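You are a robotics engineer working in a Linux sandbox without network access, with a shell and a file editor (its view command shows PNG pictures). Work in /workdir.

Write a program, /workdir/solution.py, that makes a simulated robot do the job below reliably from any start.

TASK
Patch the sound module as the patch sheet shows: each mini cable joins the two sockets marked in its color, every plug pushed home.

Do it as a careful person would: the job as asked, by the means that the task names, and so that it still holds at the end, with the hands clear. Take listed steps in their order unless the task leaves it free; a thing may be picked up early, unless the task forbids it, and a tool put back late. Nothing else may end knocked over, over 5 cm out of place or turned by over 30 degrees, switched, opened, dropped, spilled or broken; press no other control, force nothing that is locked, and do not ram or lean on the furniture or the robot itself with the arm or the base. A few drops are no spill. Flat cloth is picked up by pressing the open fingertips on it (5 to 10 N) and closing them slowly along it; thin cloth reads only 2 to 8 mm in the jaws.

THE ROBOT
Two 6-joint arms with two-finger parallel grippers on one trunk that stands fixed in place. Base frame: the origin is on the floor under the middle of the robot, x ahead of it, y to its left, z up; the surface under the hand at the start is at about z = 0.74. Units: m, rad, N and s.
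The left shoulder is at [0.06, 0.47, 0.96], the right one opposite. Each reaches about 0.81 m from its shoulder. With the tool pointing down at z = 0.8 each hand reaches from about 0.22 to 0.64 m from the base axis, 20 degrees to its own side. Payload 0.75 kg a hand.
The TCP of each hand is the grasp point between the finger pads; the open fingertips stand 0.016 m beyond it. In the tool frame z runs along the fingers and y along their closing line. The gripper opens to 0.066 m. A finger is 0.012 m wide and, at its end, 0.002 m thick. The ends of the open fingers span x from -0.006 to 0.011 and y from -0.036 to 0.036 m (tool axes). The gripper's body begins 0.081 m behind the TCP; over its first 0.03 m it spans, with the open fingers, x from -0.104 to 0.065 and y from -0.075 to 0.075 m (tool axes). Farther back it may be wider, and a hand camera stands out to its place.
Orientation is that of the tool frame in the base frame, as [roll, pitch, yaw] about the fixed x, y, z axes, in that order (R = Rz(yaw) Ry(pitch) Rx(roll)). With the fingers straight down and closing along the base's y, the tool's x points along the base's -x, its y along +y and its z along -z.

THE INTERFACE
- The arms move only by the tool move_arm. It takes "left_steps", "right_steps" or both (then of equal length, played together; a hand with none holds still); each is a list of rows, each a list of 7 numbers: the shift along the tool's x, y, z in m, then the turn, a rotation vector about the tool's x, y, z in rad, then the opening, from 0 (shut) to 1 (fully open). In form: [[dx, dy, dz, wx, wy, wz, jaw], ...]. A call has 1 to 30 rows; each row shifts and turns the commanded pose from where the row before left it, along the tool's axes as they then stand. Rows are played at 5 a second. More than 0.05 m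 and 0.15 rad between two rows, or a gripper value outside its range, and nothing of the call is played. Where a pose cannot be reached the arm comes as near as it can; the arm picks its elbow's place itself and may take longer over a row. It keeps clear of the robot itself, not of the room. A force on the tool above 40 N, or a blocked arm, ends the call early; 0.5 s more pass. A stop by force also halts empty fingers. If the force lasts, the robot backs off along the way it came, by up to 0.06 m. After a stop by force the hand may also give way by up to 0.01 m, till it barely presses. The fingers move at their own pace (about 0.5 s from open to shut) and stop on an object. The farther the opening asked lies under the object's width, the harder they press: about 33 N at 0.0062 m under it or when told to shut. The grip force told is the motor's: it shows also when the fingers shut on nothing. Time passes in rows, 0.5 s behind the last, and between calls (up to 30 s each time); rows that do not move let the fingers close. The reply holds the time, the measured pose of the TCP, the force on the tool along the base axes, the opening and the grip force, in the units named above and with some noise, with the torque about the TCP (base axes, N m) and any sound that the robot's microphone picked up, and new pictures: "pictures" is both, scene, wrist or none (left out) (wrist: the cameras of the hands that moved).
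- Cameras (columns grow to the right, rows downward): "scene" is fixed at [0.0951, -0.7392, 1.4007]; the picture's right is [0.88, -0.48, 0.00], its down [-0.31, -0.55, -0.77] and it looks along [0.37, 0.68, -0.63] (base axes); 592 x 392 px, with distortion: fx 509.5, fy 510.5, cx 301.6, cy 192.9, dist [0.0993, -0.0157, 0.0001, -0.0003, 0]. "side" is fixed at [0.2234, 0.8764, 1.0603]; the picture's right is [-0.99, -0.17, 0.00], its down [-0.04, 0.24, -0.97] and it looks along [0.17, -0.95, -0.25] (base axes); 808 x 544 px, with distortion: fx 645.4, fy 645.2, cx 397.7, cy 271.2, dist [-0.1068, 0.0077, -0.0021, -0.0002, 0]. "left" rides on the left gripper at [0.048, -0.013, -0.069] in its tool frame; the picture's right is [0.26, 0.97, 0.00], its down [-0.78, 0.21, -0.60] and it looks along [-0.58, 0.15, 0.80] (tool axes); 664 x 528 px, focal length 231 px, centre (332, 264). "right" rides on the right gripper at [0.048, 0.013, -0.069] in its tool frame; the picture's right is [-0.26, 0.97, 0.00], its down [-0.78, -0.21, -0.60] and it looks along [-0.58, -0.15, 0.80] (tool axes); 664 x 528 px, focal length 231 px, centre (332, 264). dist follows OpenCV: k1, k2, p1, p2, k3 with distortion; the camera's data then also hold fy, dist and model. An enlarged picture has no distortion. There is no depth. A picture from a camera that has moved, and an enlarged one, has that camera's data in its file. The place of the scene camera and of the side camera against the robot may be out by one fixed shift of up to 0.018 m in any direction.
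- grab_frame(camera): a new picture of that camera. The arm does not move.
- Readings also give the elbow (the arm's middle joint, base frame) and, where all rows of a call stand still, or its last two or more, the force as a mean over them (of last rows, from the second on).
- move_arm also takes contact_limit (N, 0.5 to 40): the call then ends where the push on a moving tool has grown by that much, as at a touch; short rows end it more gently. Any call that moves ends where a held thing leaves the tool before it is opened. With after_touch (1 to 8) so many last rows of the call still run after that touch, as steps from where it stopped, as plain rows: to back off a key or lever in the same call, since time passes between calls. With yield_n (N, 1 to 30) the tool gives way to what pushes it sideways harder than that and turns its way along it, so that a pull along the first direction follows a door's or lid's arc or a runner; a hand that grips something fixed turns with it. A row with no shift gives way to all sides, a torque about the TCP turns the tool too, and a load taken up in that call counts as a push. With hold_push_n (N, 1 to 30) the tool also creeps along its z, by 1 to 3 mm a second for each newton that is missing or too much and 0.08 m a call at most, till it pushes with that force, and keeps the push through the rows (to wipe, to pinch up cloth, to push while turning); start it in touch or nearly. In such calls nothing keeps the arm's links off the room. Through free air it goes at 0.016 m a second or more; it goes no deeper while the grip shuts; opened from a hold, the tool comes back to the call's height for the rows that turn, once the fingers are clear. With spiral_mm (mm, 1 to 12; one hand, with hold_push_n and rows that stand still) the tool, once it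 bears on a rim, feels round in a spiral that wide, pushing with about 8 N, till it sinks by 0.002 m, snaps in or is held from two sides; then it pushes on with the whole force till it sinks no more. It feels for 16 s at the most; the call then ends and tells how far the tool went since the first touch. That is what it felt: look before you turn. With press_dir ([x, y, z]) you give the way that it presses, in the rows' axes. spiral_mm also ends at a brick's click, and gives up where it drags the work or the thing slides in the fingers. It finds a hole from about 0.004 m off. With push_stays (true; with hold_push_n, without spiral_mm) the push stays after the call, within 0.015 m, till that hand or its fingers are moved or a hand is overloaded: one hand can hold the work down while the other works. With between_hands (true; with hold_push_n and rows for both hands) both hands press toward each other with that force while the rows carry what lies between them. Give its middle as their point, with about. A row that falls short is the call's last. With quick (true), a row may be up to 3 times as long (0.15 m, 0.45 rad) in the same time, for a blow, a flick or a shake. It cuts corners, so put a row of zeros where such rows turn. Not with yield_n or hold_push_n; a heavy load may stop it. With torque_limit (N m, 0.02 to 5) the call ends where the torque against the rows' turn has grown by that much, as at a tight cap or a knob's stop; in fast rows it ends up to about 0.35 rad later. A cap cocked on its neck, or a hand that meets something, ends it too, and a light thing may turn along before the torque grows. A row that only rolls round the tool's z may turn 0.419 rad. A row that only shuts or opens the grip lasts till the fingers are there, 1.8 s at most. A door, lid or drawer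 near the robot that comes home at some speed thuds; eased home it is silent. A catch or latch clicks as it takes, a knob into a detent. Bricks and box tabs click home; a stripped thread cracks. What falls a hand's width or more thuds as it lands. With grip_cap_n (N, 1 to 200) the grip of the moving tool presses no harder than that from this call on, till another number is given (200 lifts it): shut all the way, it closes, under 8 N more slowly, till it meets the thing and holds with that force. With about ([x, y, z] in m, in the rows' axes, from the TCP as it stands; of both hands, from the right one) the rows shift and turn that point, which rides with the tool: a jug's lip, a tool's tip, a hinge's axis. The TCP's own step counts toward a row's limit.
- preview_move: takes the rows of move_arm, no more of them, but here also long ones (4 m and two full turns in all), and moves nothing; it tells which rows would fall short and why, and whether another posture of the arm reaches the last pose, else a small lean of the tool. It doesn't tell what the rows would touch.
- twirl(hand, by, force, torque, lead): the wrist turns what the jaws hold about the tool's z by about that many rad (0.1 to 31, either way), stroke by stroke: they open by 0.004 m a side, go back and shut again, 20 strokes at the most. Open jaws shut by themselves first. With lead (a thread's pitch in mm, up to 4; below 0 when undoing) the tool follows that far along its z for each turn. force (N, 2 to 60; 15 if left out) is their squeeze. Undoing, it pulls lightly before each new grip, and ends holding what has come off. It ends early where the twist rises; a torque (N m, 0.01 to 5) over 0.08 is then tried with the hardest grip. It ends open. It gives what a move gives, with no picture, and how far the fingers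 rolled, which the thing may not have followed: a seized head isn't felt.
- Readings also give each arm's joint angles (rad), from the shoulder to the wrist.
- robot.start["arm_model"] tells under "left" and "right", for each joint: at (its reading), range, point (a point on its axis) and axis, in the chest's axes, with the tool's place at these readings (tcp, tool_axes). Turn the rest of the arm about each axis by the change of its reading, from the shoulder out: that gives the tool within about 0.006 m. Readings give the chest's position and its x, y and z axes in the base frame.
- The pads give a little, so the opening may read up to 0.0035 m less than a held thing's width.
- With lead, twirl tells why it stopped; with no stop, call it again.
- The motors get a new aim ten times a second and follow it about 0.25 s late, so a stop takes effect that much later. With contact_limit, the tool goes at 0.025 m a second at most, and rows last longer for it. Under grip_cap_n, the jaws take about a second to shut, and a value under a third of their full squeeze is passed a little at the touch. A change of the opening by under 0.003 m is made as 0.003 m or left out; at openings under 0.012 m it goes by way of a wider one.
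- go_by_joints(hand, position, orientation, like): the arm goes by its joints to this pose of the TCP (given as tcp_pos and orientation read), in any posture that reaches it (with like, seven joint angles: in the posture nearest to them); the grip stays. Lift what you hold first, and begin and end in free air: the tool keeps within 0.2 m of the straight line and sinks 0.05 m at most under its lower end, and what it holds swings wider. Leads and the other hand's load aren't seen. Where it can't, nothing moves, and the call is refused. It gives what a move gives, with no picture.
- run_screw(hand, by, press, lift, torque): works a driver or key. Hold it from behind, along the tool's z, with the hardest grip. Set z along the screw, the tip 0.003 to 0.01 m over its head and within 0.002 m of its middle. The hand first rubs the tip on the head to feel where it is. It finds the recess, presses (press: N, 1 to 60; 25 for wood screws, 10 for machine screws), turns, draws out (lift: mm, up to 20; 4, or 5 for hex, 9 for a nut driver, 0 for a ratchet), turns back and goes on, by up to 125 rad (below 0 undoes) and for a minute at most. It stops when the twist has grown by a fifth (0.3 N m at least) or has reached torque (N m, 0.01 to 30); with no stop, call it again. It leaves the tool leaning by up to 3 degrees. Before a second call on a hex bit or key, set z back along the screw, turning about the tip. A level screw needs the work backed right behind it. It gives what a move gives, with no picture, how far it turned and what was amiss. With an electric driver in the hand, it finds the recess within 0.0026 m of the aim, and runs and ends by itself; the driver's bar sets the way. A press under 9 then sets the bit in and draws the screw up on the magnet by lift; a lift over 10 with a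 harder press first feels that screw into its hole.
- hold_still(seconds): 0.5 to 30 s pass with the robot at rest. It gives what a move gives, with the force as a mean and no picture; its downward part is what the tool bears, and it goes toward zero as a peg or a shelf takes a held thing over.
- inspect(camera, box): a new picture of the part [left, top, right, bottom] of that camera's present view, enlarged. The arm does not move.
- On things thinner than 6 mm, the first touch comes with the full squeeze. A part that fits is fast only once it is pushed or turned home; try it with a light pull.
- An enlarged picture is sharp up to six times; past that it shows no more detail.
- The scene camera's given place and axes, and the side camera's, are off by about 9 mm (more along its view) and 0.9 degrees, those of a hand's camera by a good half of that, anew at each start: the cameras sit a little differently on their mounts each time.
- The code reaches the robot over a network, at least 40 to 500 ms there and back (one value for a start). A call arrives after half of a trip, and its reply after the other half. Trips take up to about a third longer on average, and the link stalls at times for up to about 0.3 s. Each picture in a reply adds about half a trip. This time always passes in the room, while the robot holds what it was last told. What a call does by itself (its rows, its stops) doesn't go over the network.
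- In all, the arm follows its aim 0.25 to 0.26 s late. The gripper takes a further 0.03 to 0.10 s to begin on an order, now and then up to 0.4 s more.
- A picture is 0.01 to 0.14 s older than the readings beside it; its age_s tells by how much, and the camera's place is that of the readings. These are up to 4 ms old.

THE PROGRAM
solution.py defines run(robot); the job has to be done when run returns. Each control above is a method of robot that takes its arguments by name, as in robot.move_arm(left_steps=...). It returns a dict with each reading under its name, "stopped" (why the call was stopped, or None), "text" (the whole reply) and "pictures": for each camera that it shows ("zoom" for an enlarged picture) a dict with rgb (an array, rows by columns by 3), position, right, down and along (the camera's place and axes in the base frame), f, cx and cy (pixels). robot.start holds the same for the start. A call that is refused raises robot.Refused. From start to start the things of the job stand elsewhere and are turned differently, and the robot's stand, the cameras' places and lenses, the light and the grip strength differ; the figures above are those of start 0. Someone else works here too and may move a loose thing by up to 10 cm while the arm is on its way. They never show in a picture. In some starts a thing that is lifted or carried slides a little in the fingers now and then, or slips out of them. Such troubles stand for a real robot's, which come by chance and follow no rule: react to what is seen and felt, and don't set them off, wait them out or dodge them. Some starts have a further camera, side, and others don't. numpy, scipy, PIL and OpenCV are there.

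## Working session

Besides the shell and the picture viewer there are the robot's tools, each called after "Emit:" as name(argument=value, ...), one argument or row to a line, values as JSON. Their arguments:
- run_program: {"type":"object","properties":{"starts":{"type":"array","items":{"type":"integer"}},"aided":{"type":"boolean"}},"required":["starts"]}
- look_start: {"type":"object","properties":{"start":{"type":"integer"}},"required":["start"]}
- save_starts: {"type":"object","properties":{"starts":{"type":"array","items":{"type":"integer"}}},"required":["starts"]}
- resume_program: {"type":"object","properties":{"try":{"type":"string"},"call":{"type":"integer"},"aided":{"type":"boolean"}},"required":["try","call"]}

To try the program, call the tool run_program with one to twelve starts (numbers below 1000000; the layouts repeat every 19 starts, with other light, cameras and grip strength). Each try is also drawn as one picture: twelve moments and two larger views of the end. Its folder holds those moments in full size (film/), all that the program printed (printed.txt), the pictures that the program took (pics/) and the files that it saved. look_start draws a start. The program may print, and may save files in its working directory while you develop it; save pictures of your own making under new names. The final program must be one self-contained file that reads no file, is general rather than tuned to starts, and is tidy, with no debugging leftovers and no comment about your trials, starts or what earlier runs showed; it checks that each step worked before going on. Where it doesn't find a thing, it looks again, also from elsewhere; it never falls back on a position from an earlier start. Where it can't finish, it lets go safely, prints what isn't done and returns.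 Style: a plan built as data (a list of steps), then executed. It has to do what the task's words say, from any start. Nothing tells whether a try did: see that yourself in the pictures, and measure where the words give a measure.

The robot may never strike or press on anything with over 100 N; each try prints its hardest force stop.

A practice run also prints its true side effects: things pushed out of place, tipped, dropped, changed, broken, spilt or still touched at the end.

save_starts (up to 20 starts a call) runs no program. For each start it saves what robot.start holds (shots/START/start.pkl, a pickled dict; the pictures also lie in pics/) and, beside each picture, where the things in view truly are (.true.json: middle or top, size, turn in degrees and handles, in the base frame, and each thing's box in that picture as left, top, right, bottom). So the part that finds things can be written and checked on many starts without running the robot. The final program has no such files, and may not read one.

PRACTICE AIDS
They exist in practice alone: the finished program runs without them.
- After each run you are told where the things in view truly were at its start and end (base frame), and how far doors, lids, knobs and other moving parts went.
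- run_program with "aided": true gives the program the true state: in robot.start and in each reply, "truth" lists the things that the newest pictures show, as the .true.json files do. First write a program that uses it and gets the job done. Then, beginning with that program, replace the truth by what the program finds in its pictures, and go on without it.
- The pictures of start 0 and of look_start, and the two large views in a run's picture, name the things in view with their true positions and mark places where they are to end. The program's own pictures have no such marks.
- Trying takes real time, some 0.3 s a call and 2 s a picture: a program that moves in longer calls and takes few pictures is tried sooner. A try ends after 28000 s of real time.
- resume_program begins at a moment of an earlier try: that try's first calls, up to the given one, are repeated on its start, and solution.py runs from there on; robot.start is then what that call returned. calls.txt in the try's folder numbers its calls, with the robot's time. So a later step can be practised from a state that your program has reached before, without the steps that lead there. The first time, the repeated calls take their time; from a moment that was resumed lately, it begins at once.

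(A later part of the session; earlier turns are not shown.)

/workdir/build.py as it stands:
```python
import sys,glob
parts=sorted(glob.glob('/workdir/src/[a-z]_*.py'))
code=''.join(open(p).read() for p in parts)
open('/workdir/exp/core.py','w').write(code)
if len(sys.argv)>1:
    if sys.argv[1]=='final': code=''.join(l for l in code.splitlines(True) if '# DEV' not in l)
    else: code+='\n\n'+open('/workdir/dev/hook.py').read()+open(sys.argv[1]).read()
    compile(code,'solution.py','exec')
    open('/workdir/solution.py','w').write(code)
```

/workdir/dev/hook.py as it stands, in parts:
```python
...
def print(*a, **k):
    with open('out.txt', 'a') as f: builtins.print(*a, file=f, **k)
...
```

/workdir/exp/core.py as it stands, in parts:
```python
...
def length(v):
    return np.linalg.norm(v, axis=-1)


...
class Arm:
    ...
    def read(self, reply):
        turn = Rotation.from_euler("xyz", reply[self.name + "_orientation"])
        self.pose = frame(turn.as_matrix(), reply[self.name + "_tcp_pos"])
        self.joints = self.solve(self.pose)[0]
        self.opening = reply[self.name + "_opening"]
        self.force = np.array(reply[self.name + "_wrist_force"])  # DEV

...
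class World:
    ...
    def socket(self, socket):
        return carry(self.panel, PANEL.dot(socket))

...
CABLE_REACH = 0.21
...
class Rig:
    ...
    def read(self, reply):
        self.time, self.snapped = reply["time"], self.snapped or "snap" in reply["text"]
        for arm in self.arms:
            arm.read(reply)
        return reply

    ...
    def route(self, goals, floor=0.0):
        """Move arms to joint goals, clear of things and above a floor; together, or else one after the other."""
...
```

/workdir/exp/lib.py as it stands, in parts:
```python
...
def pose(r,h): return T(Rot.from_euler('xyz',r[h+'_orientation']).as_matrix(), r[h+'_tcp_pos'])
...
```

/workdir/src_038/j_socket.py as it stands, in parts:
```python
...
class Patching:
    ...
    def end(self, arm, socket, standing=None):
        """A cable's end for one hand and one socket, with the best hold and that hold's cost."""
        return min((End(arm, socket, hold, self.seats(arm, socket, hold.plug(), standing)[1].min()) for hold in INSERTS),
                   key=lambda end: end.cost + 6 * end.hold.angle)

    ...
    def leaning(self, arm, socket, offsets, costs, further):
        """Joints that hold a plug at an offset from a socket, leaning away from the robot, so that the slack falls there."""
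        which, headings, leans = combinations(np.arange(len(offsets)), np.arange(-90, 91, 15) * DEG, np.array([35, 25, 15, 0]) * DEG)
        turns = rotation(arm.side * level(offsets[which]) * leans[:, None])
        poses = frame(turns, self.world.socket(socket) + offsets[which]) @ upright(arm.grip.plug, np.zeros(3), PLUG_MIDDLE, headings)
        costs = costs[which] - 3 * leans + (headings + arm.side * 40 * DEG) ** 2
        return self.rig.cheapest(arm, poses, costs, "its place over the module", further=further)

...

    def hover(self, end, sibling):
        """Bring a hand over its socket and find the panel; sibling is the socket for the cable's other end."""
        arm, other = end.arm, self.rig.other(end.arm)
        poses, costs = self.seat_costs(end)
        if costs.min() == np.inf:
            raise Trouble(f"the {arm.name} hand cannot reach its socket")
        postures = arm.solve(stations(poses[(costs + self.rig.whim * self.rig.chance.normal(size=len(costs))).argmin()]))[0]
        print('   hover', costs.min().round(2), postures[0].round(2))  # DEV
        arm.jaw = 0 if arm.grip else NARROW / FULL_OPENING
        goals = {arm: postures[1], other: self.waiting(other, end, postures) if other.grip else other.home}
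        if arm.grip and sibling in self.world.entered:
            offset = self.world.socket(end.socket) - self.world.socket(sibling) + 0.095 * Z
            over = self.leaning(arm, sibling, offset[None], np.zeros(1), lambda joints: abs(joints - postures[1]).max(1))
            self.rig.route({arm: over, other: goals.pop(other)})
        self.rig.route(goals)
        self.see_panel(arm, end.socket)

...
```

View /workdir/v/a.png

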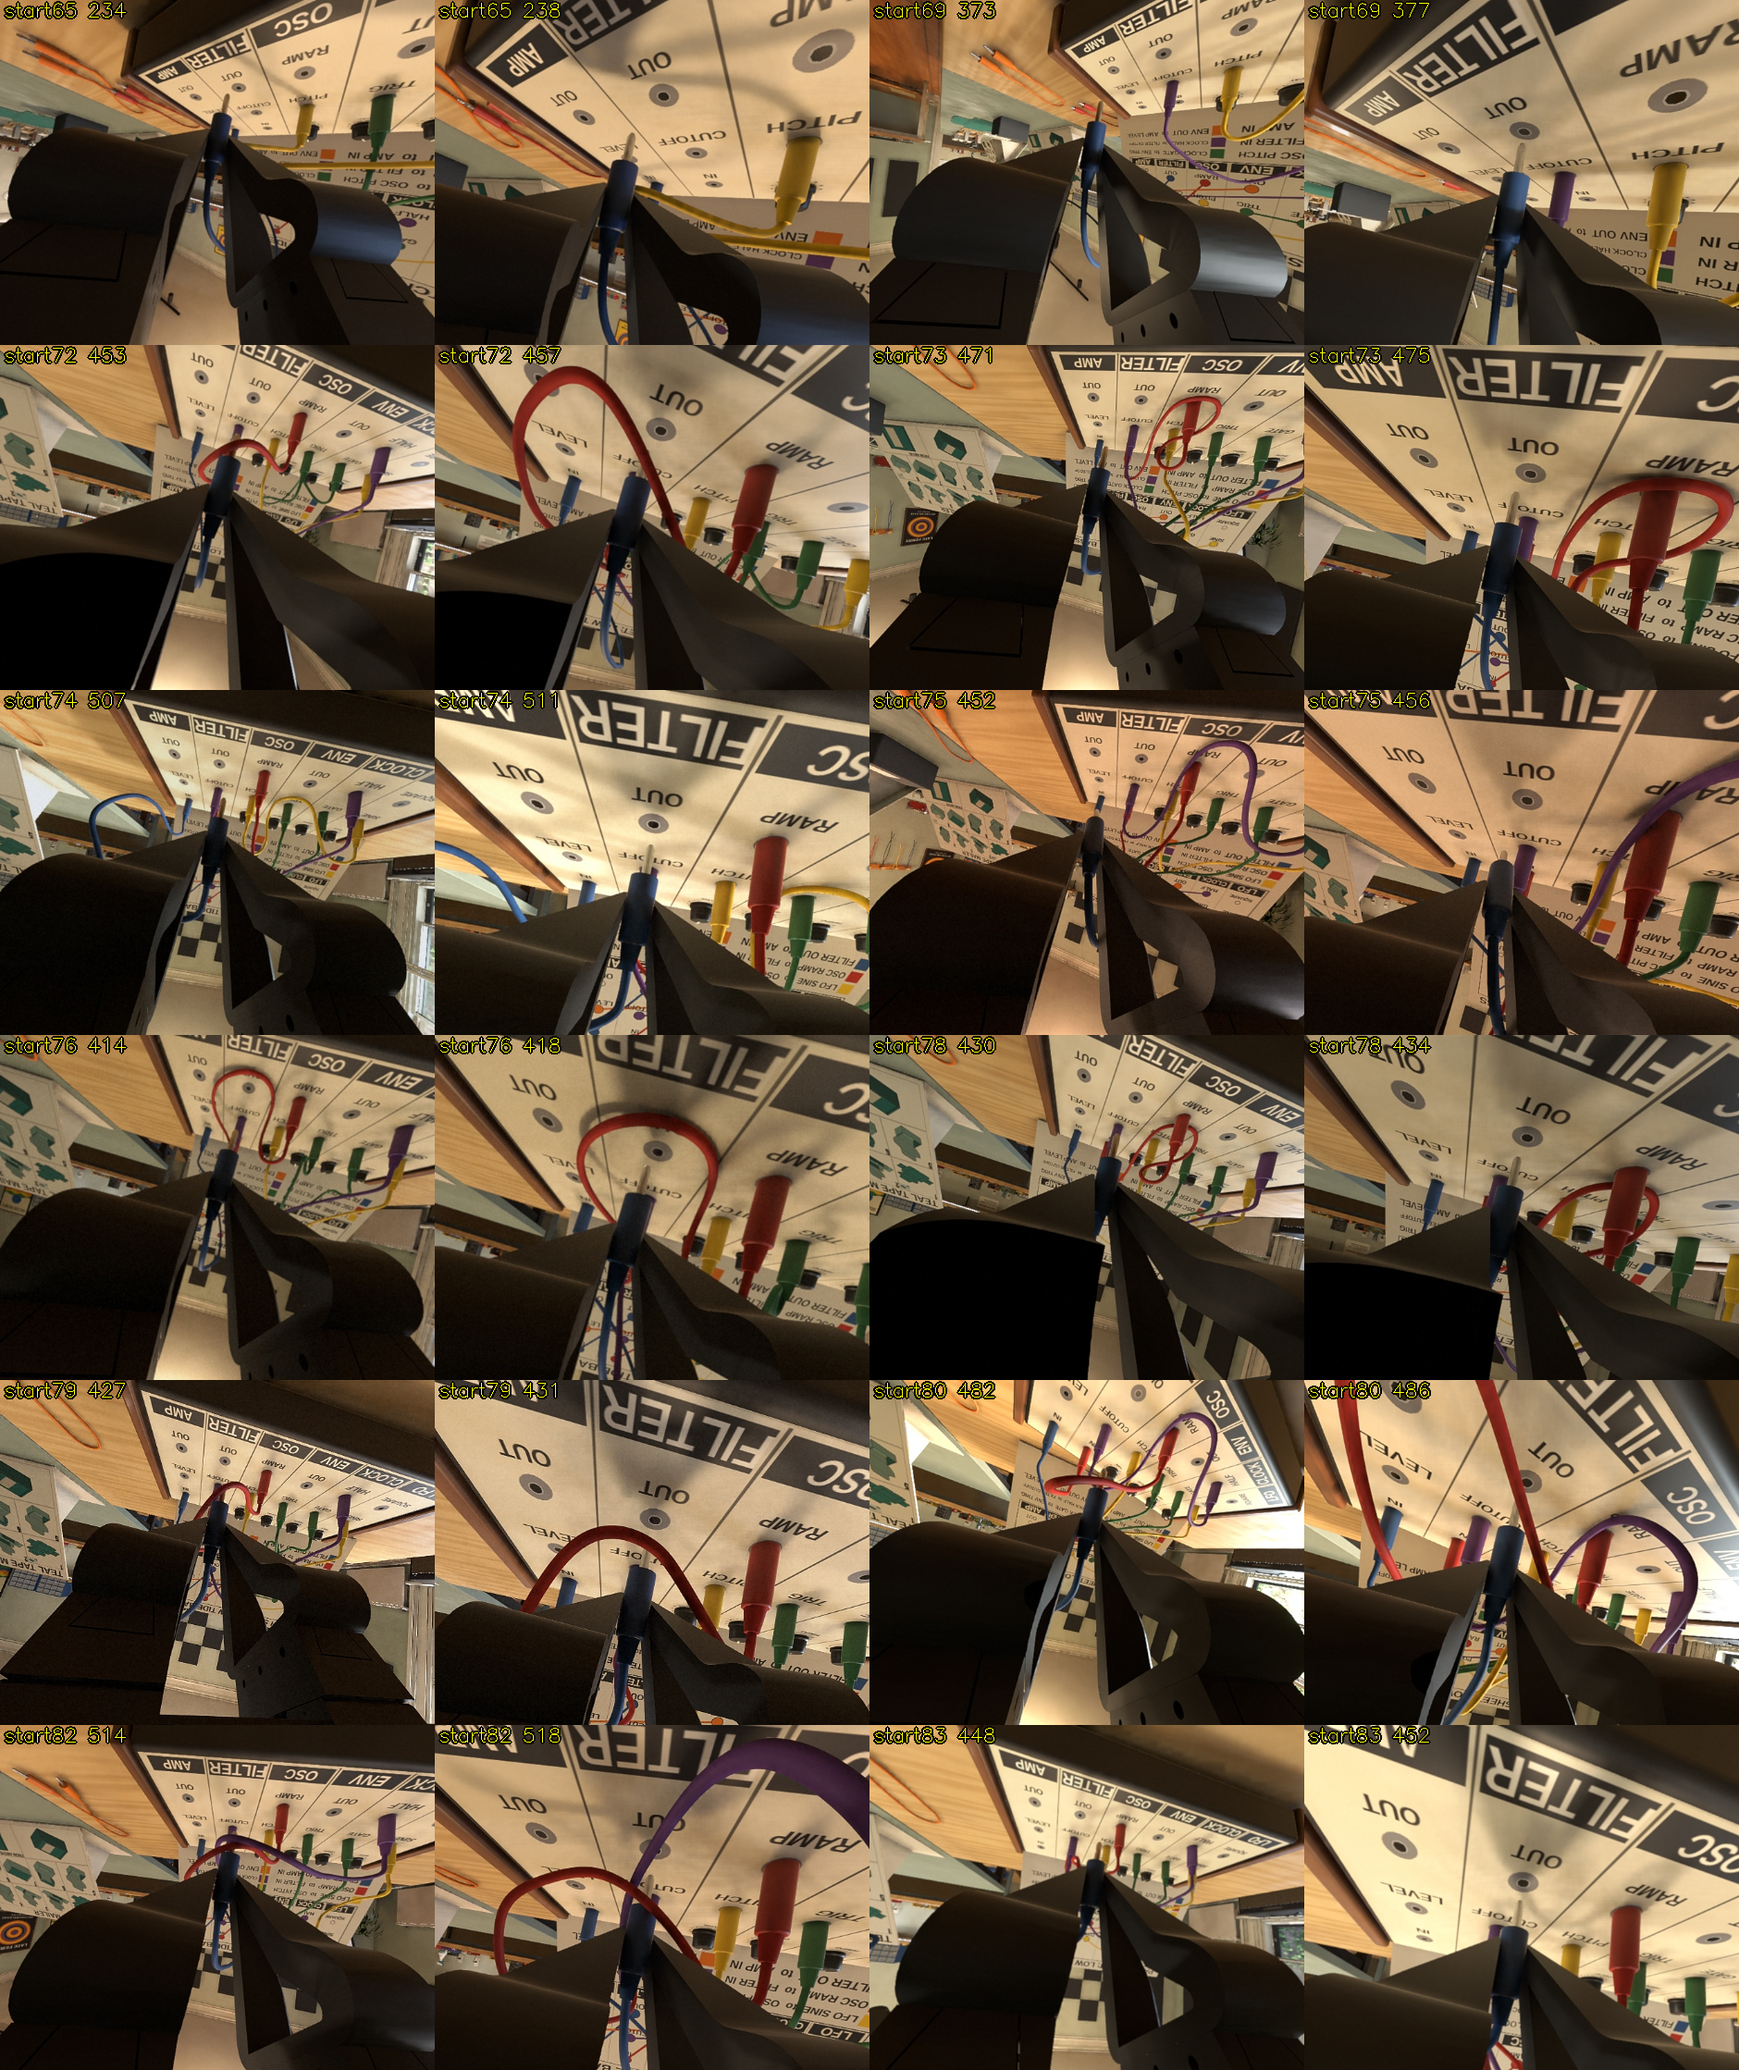

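```bash
cd /workdir; python3 - <<'E'
import re,glob,numpy as np,collections
A=[]
for f in sorted(glob.glob('runs/03[2-8]_start*/out.txt')):
    L=open(f).read().split('\n'); cur=None
    for l in L:
        if l.startswith('['): cur=l[l.index(']')+2:] if ' enter ' in l else None; k=0; tried=False
        elif cur and l.strip().startswith('try'): tried=True
        elif cur and l.strip().startswith('pin') and not tried:
            v=np.array(re.findall(r'\[([^\]]*)\]',l)[-1].split(),float); A.append((np.hypot(*v[:2]),k,f.split('/')[1],cur)); k+=1
F=np.array([a[0] for a in A]); print(len(F),np.percentile(F,[50,90,99]).round(1))
for a in A:
    if a[0]>11: print(round(a[0],1),*a[1:])
E
python3 - <<'E'
def sub(f,a,b):
    s=open(f).read(); assert s.count(a)==1,(f,a,s.count(a)); open(f,'w').write(s.replace(a,b))
import os; os.chdir('/workdir')
sub('src/j_socket.py','''            offset = self.world.socket(end.socket) - self.world.socket(sibling) + 0.095 * Z
            over = self.leaning(arm, sibling, offset[None], np.zeros(1), lambda joints: abs(joints - postures[1]).max(1))
            self.rig.route({arm: over, other: goals.pop(other)})
        self.rig.route(goals)
''','''            self.rig.route({other: goals.pop(other)})
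            self.pass_over(arm, sibling, end.socket, postures[1])
        self.rig.route(goals)
''')
sub('src/j_socket.py','''    def hover(self, end, sibling):
''','''    def pass_over(self, arm, anchor, socket, posture):
        """Take a plug whose cable is plugged in at an anchor to its socket, as high as that cable lets it: it would hook the others."""
        start, goal = (arm.pose[:3, 3] - self.world.socket(anchor)) * (1, 1, 0), self.world.socket(socket) - self.world.socket(anchor)
        tops = [way + (np.sqrt(CABLE_REACH ** 2 - length(way) ** 2) + 0.015) * Z for way in (start / 2, 0.8 * goal)]
        for offset, near in zip([*tops, goal + 0.095 * Z], (arm.joints, posture, posture)):
            self.rig.route({arm: self.leaning(arm, anchor, offset[None], np.zeros(1), lambda joints: abs(joints - near).max(1))})

    def hover(self, end, sibling):
''')
E
python3 build.py; cd exp; time N=100 W=330 ./mall.sh -b
```

```text
1059 [ 4.1  6.7 13.2]
11.8 1 033_start50 enter ('left', (0, 4), 48)
28.7 0 033_start56 enter ('left', (0, 4), 48)
11.8 1 033_start56 enter ('left', (0, 4), 48)
21.3 0 033_start56 enter ('left', (0, 4), 48)
18.4 2 033_start56 enter ('left', (0, 4), 48)
25.8 0 033_start58 enter ('left', (0, 4), 48)
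22.7 1 033_start58 enter ('left', (0, 4), 48)
28.3 0 034_start65 enter ('left', (0, 4), 48)
30.2 1 034_start65 enter ('left', (0, 4), 48)
14.3 2 034_start65 enter ('left', (0, 4), 48)
12.4 1 034_start69 enter ('left', (0, 4), 52)
23.5 0 038_start3003 enter ('left', (0, 4), 48)
19.1 1 038_start3003 enter ('left', (0, 4), 48)
16.8 2 038_start3003 enter ('left', (0, 4), 48)
11.3 0 038_start3014 enter ('left', (0, 4), 48)
0 seated 12 t 761 cpu 21 {} gyrpbo
     {table: (-0.015, swivel.pick green, (left, [play, straight, swivel], 0, 3, [-0.16, 0.84, 1.65, -1.23, 0.97, -0.81])), -need: (-0.31, hover yellow l(1, 0)48, (right, [play, route, hover], 6, 10, [0.73, 0.45, 1.4, 0.32, 0.84, -0.1])), plugs: (-0.006, take_standing purple l(0, 1)48, (left, [set_j
1 seated 12 t 763 cpu 24 {} gypbro
     {margin: (-0.037, take_standing purple l(0, 1)48, (left, [play, straight, bring], 2, 3, [-1.16, 0.64, 1.76, 1.88, 0.21, -2.08])), table: (-0.005, swivel.pick purple, (left, [play, straight, swivel], 0, 2, [-0.53, 0.75, 1.8, -0.8, 1.26, -0.52])), -need: (-0.292, hover green l(1, 1)48, (right, [
2 seated 12 t 731 cpu 25 {} gyrpbo
     {table: (-0.005, swivel.pick yellow, (left, [play, straight, swivel], 0, 2, [0.15, 0.8, 1.68, -0.29, 1.52, -0.23])), -need: (-0.307, hover red r(2, 4)48, (right, [play, route, hover], 6, 10, [1.15, 0.35, 1.87, -1.45, 0.63, 1.87])), plugs: (-0.006, take_standing red r(2, 4)48, (right, [set_jaw
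3 seated 12 t 739 cpu 23 {} gyrpbo
     {table: (-0.006, swivel.pick orange, (right, [play, straight, swivel], 0, 2, [0.05, 0.89, 1.47, 0.25, 1.65, 0.22])), -need: (-0.316, hover green l(1, 1)48, (right, [play, route, hover], 7, 10, [0.6, 0.67, 1.14, 0.45, 0.89, -0.21])), plugs: (-0.006, take_standing red r(2, 4)48, (right, [set_jaw
4 seated 12 t 740 cpu 21 {} gyrpbo
     {table: (-0.007, swivel.pick green, (left, [play, straight, swivel], 0, 2, [-0.08, 0.89, 1.47, -0.81, 1.36, -0.7])), module: (-0.001, push_home green l(1, 1)48, (left, [set_jaw, let_go, leave_standing], 0, 1, [-1.06, 0.64, 1.98, 1.95, 0.82, -2.56])), -need: (-0.311, hover red r(2, 4)48, (right,
    ! yellow: the right hand cannot reach its place over the module
    ! yellow: the right hand cannot reach its place over the module
    ! yellow: the right hand cannot reach its place over the module
    ! yellow: the right hand cannot reach its place over the module
    ! yellow: the right hand cannot reach its place over the module
    ! yellow: the right hand cannot reach its place over the module
    ! yellow: the right hand cannot reach its place over the module
    ! yellow: the right hand cannot reach its place over the module
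    ! yellow: the right hand cannot reach its place over the module
    ! yellow: the right hand cannot reach its place over the module
    ! yellow: the right hand cannot reach its place over the module
    ! yellow: the right hand cannot reach its place over the module
    ! yellow: the right hand cannot reach its place over the module
    ! yellow: the right hand cannot reach its place over the module
    ! yellow: the right hand cannot reach its place over the module
    ! Not done: the yellow cable is not patched.
5 seated 11 t 831 cpu 27 {yellow: 15} gyrpbo
     {table: (-0.007, swivel.pick yellow, (left, [play, straight, swivel], 0, 2, [-0.03, 1.04, 1.15, -0.03, 1.85, -0.03])), -need: (-0.304, hover blue r(2, 5)48, (right, [play, route, hover], 7, 15, [0.8, 0.29, 1.7, 0.28, 0.51, -0.35])), plugs: (-0.006, take_standing red r(2, 4)48, (right, [set_jaw
6 seated 12 t 747 cpu 20 {} gyrpbo
     {table: (-0.006, swivel.pick green, (left, [play, straight, swivel], 0, 2, [-0.22, 0.81, 1.67, -0.92, 1.21, -0.67])), -need: (-0.31, hover green l(1, 1)48, (right, [play, route, hover], 6, 10, [0.61, 0.43, 1.47, 0.4, 0.78, -0.23])), plugs: (-0.005, take_standing orange r(1, 5)48, (right, [set_
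    ! yellow: the right hand cannot reach its place over the module
    ! yellow: the right hand cannot reach its place over the module
    ! yellow: the right hand cannot reach its place over the module
    ! yellow: the right hand cannot reach its place over the module
    ! yellow: the right hand cannot reach its place over the module
    ! yellow: the right hand cannot reach its place over the module
    ! yellow: the right hand cannot reach its place over the module
    ! yellow: the right hand cannot reach its place over the module
    ! yellow: the right hand cannot reach its place over the module
    ! yellow: the right hand cannot reach its place over the module
    ! yellow: the right hand cannot reach its place over the module
    ! yellow: the right hand cannot reach its place over the module
    ! yellow: the right hand cannot reach its place over the module
    ! yellow: the right hand cannot reach its place over the module
    ! yellow: the right hand cannot reach its place over the module
    ! Not done: the yellow cable is not patched.
7 seated 11 t 804 cpu 25 {yellow: 15} gyrpbo
     {table: (-0.006, swivel.pick orange, (right, [play, straight, swivel], 0, 2, [0.05, 0.89, 1.46, 0.25, 1.65, 0.22])), -need: (-0.306, hover orange r(1, 5)48, (right, [play, route, hover], 10, 18, [0.75, 0.31, 1.7, 0.6, 0.61, -0.77])), plugs: (-0.006, take_standing red r(2, 4)48, (right, [set_ja
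8 seated 12 t 727 cpu 18 {} gybrpo
     {table: (0.004, swivel.pick green, (left, [play, straight, swivel], 0, 2, [-0.41, 0.88, 1.45, -0.94, 1.15, -0.9])), -need: (-0.308, hover red r(2, 4)52, (right, [play, route, hover], 8, 11, [0.97, 0.17, 2.32, -1.94, 0.57, 2.35])), plugs: (-0.006, take_standing yellow l(1, 0)48, (left, [set_jaw
9 seated 12 t 768 cpu 25 {} gbyrpo
     {margin: (-0.038, enter purple l(0, 1)48, (left, [nudge, peck, enter], 6, 10, [-0.52, 0.44, 2.56, -2.12, 1.0, 2.99])), table: (-0.006, swivel.pick blue, (right, [play, straight, swivel], 0, 2, [0.57, 0.79, 1.73, 0.99, 1.15, 0.67])), -need: (-0.306, hover blue l(0, 4)48, (right, [play, route
{find_module: 3, read_sheet: 3, find_cables: 4, pick_up: 73, swivel.pick: 80, lift: 69, take_hanging: 88, spread: 33, take_ends: 5, hover: 116, enter: 105, push_home: 156, take_standing: 29, look_over: 4, finish: 1}
10 seated 12 t 758 cpu 23 {} gyrpbo
     {table: (-0.007, swivel.pick purple, (left, [play, straight, swivel], 0, 2, [0.18, 0.9, 1.46, -0.64, 1.48, -0.57])), module: (-0.003, push_home green l(1, 1)48, (left, [set_jaw, let_go, leave_standing], 0, 1, [-1.0, 0.6, 2.1, 1.89, 0.9, -2.62])), -need: (-0.31, hover orange r(1, 5)48, (right, [
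11 seated 12 t 712 cpu 24 {} gyrpbo
     {-need: (-0.307, hover red r(2, 4)48, (right, [play, route, hover], 8, 10, [1.14, 0.33, 2.13, -1.76, 0.67, 2.29])), plugs: (-0.006, take_standing red r(2, 4)48, (right, [set_jaw, shut, take_standing], 0, 1, [0.95, 0.55, 1.93, -1.76, 0.43, 2.19]))}
12 seated 12 t 749 cpu 23 {} gybrpo
     {table: (-0.007, swivel.pick red, (right, [play, straight, swivel], 0, 2, [-0.23, 0.86, 1.55, 1.11, 1.07, 0.86])), -need: (-0.312, hover yellow l(1, 0)48, (right, [play, route, hover], 9, 17, [0.62, 0.33, 1.51, 0.23, 0.79, -0.1])), plugs: (-0.006, take_standing red r(2, 4)52, (right, [set_jaw
13 seated 12 t 746 cpu 23 {} gyrpbo
     {table: (-0.007, swivel.pick purple, (left, [play, straight, swivel], 0, 2, [0.12, 0.92, 1.42, -0.84, 1.35, -0.75])), module: (-0.002, push_home red r(2, 4)48, (right, [set_jaw, let_go, leave_standing], 0, 1, [0.94, 0.83, 1.55, -1.99, 0.57, 2.33])), -need: (-0.313, hover green l(1, 1)48, (right
14 seated 12 t 762 cpu 22 {} gyrpbo
     {table: (-0.008, swivel.pick green, (left, [play, straight, swivel], 0, 2, [-0.26, 0.91, 1.43, -1.06, 1.12, -0.91])), module: (-0.0, push_home green l(1, 1)48, (left, [set_jaw, let_go, leave_standing], 0, 1, [-1.0, 0.8, 1.6, 1.85, 0.66, -2.29])), -need: (-0.31, hover green l(1, 1)48, (right, [
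15 seated 12 t 750 cpu 22 {} gyrpbo
     {table: (-0.005, swivel.pick purple, (left, [play, straight, swivel], 0, 2, [-0.18, 0.78, 1.75, -0.34, 1.47, -0.25])), -need: (-0.305, hover green l(1, 1)48, (right, [play, route, hover], 7, 10, [0.82, 0.38, 1.59, 0.4, 0.75, 0.04])), plugs: (-0.006, take_standing red r(2, 4)48, (right, [set_ja
16 seated 12 t 749 cpu 23 {} gyrpbo
     {table: (-0.007, swivel.pick yellow, (left, [play, straight, swivel], 0, 2, [-0.57, 0.88, 1.51, 0.73, 1.4, 0.62])), -need: (-0.309, hover green l(1, 1)48, (right, [play, route, hover], 6, 10, [0.67, 0.39, 1.53, 0.38, 0.77, -0.17])), plugs: (-0.005, take_standing blue r(2, 5)48, (right, [set_ja
17 seated 12 t 770 cpu 24 {} gyrpbo
     {table: (-0.006, swivel.pick orange, (right, [play, straight, swivel], 0, 2, [0.05, 0.9, 1.46, 0.25, 1.65, 0.22])), module: (-0.001, push_home green l(1, 1)48, (left, [set_jaw, let_go, leave_standing], 0, 1, [-1.02, 0.56, 2.18, 1.89, 0.91, -2.67])), -need: (-0.31, hover blue r(2, 5)48, (right, 
18 seated 12 t 758 cpu 24 {} gyrpbo
     {table: (-0.007, swivel.pick purple, (left, [play, straight, swivel], 0, 2, [-0.13, 0.89, 1.49, -0.84, 1.32, -0.72])), -need: (-0.308, hover purple l(0, 1)48, (right, [play, route, hover], 6, 10, [0.62, 0.27, 1.71, 0.43, 0.75, -0.19])), plugs: (-0.005, take_standing orange r(1, 5)48, (right, [
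{find_module: 2, read_sheet: 2, find_cables: 4, pick_up: 71, swivel.pick: 79, lift: 78, take_hanging: 85, spread: 35, take_ends: 5, hover: 102, enter: 102, push_home: 159, take_standing: 29, look_over: 4, finish: 1}
real	3m58.246s
user	7m19.159s
sys	0m1.339s
```

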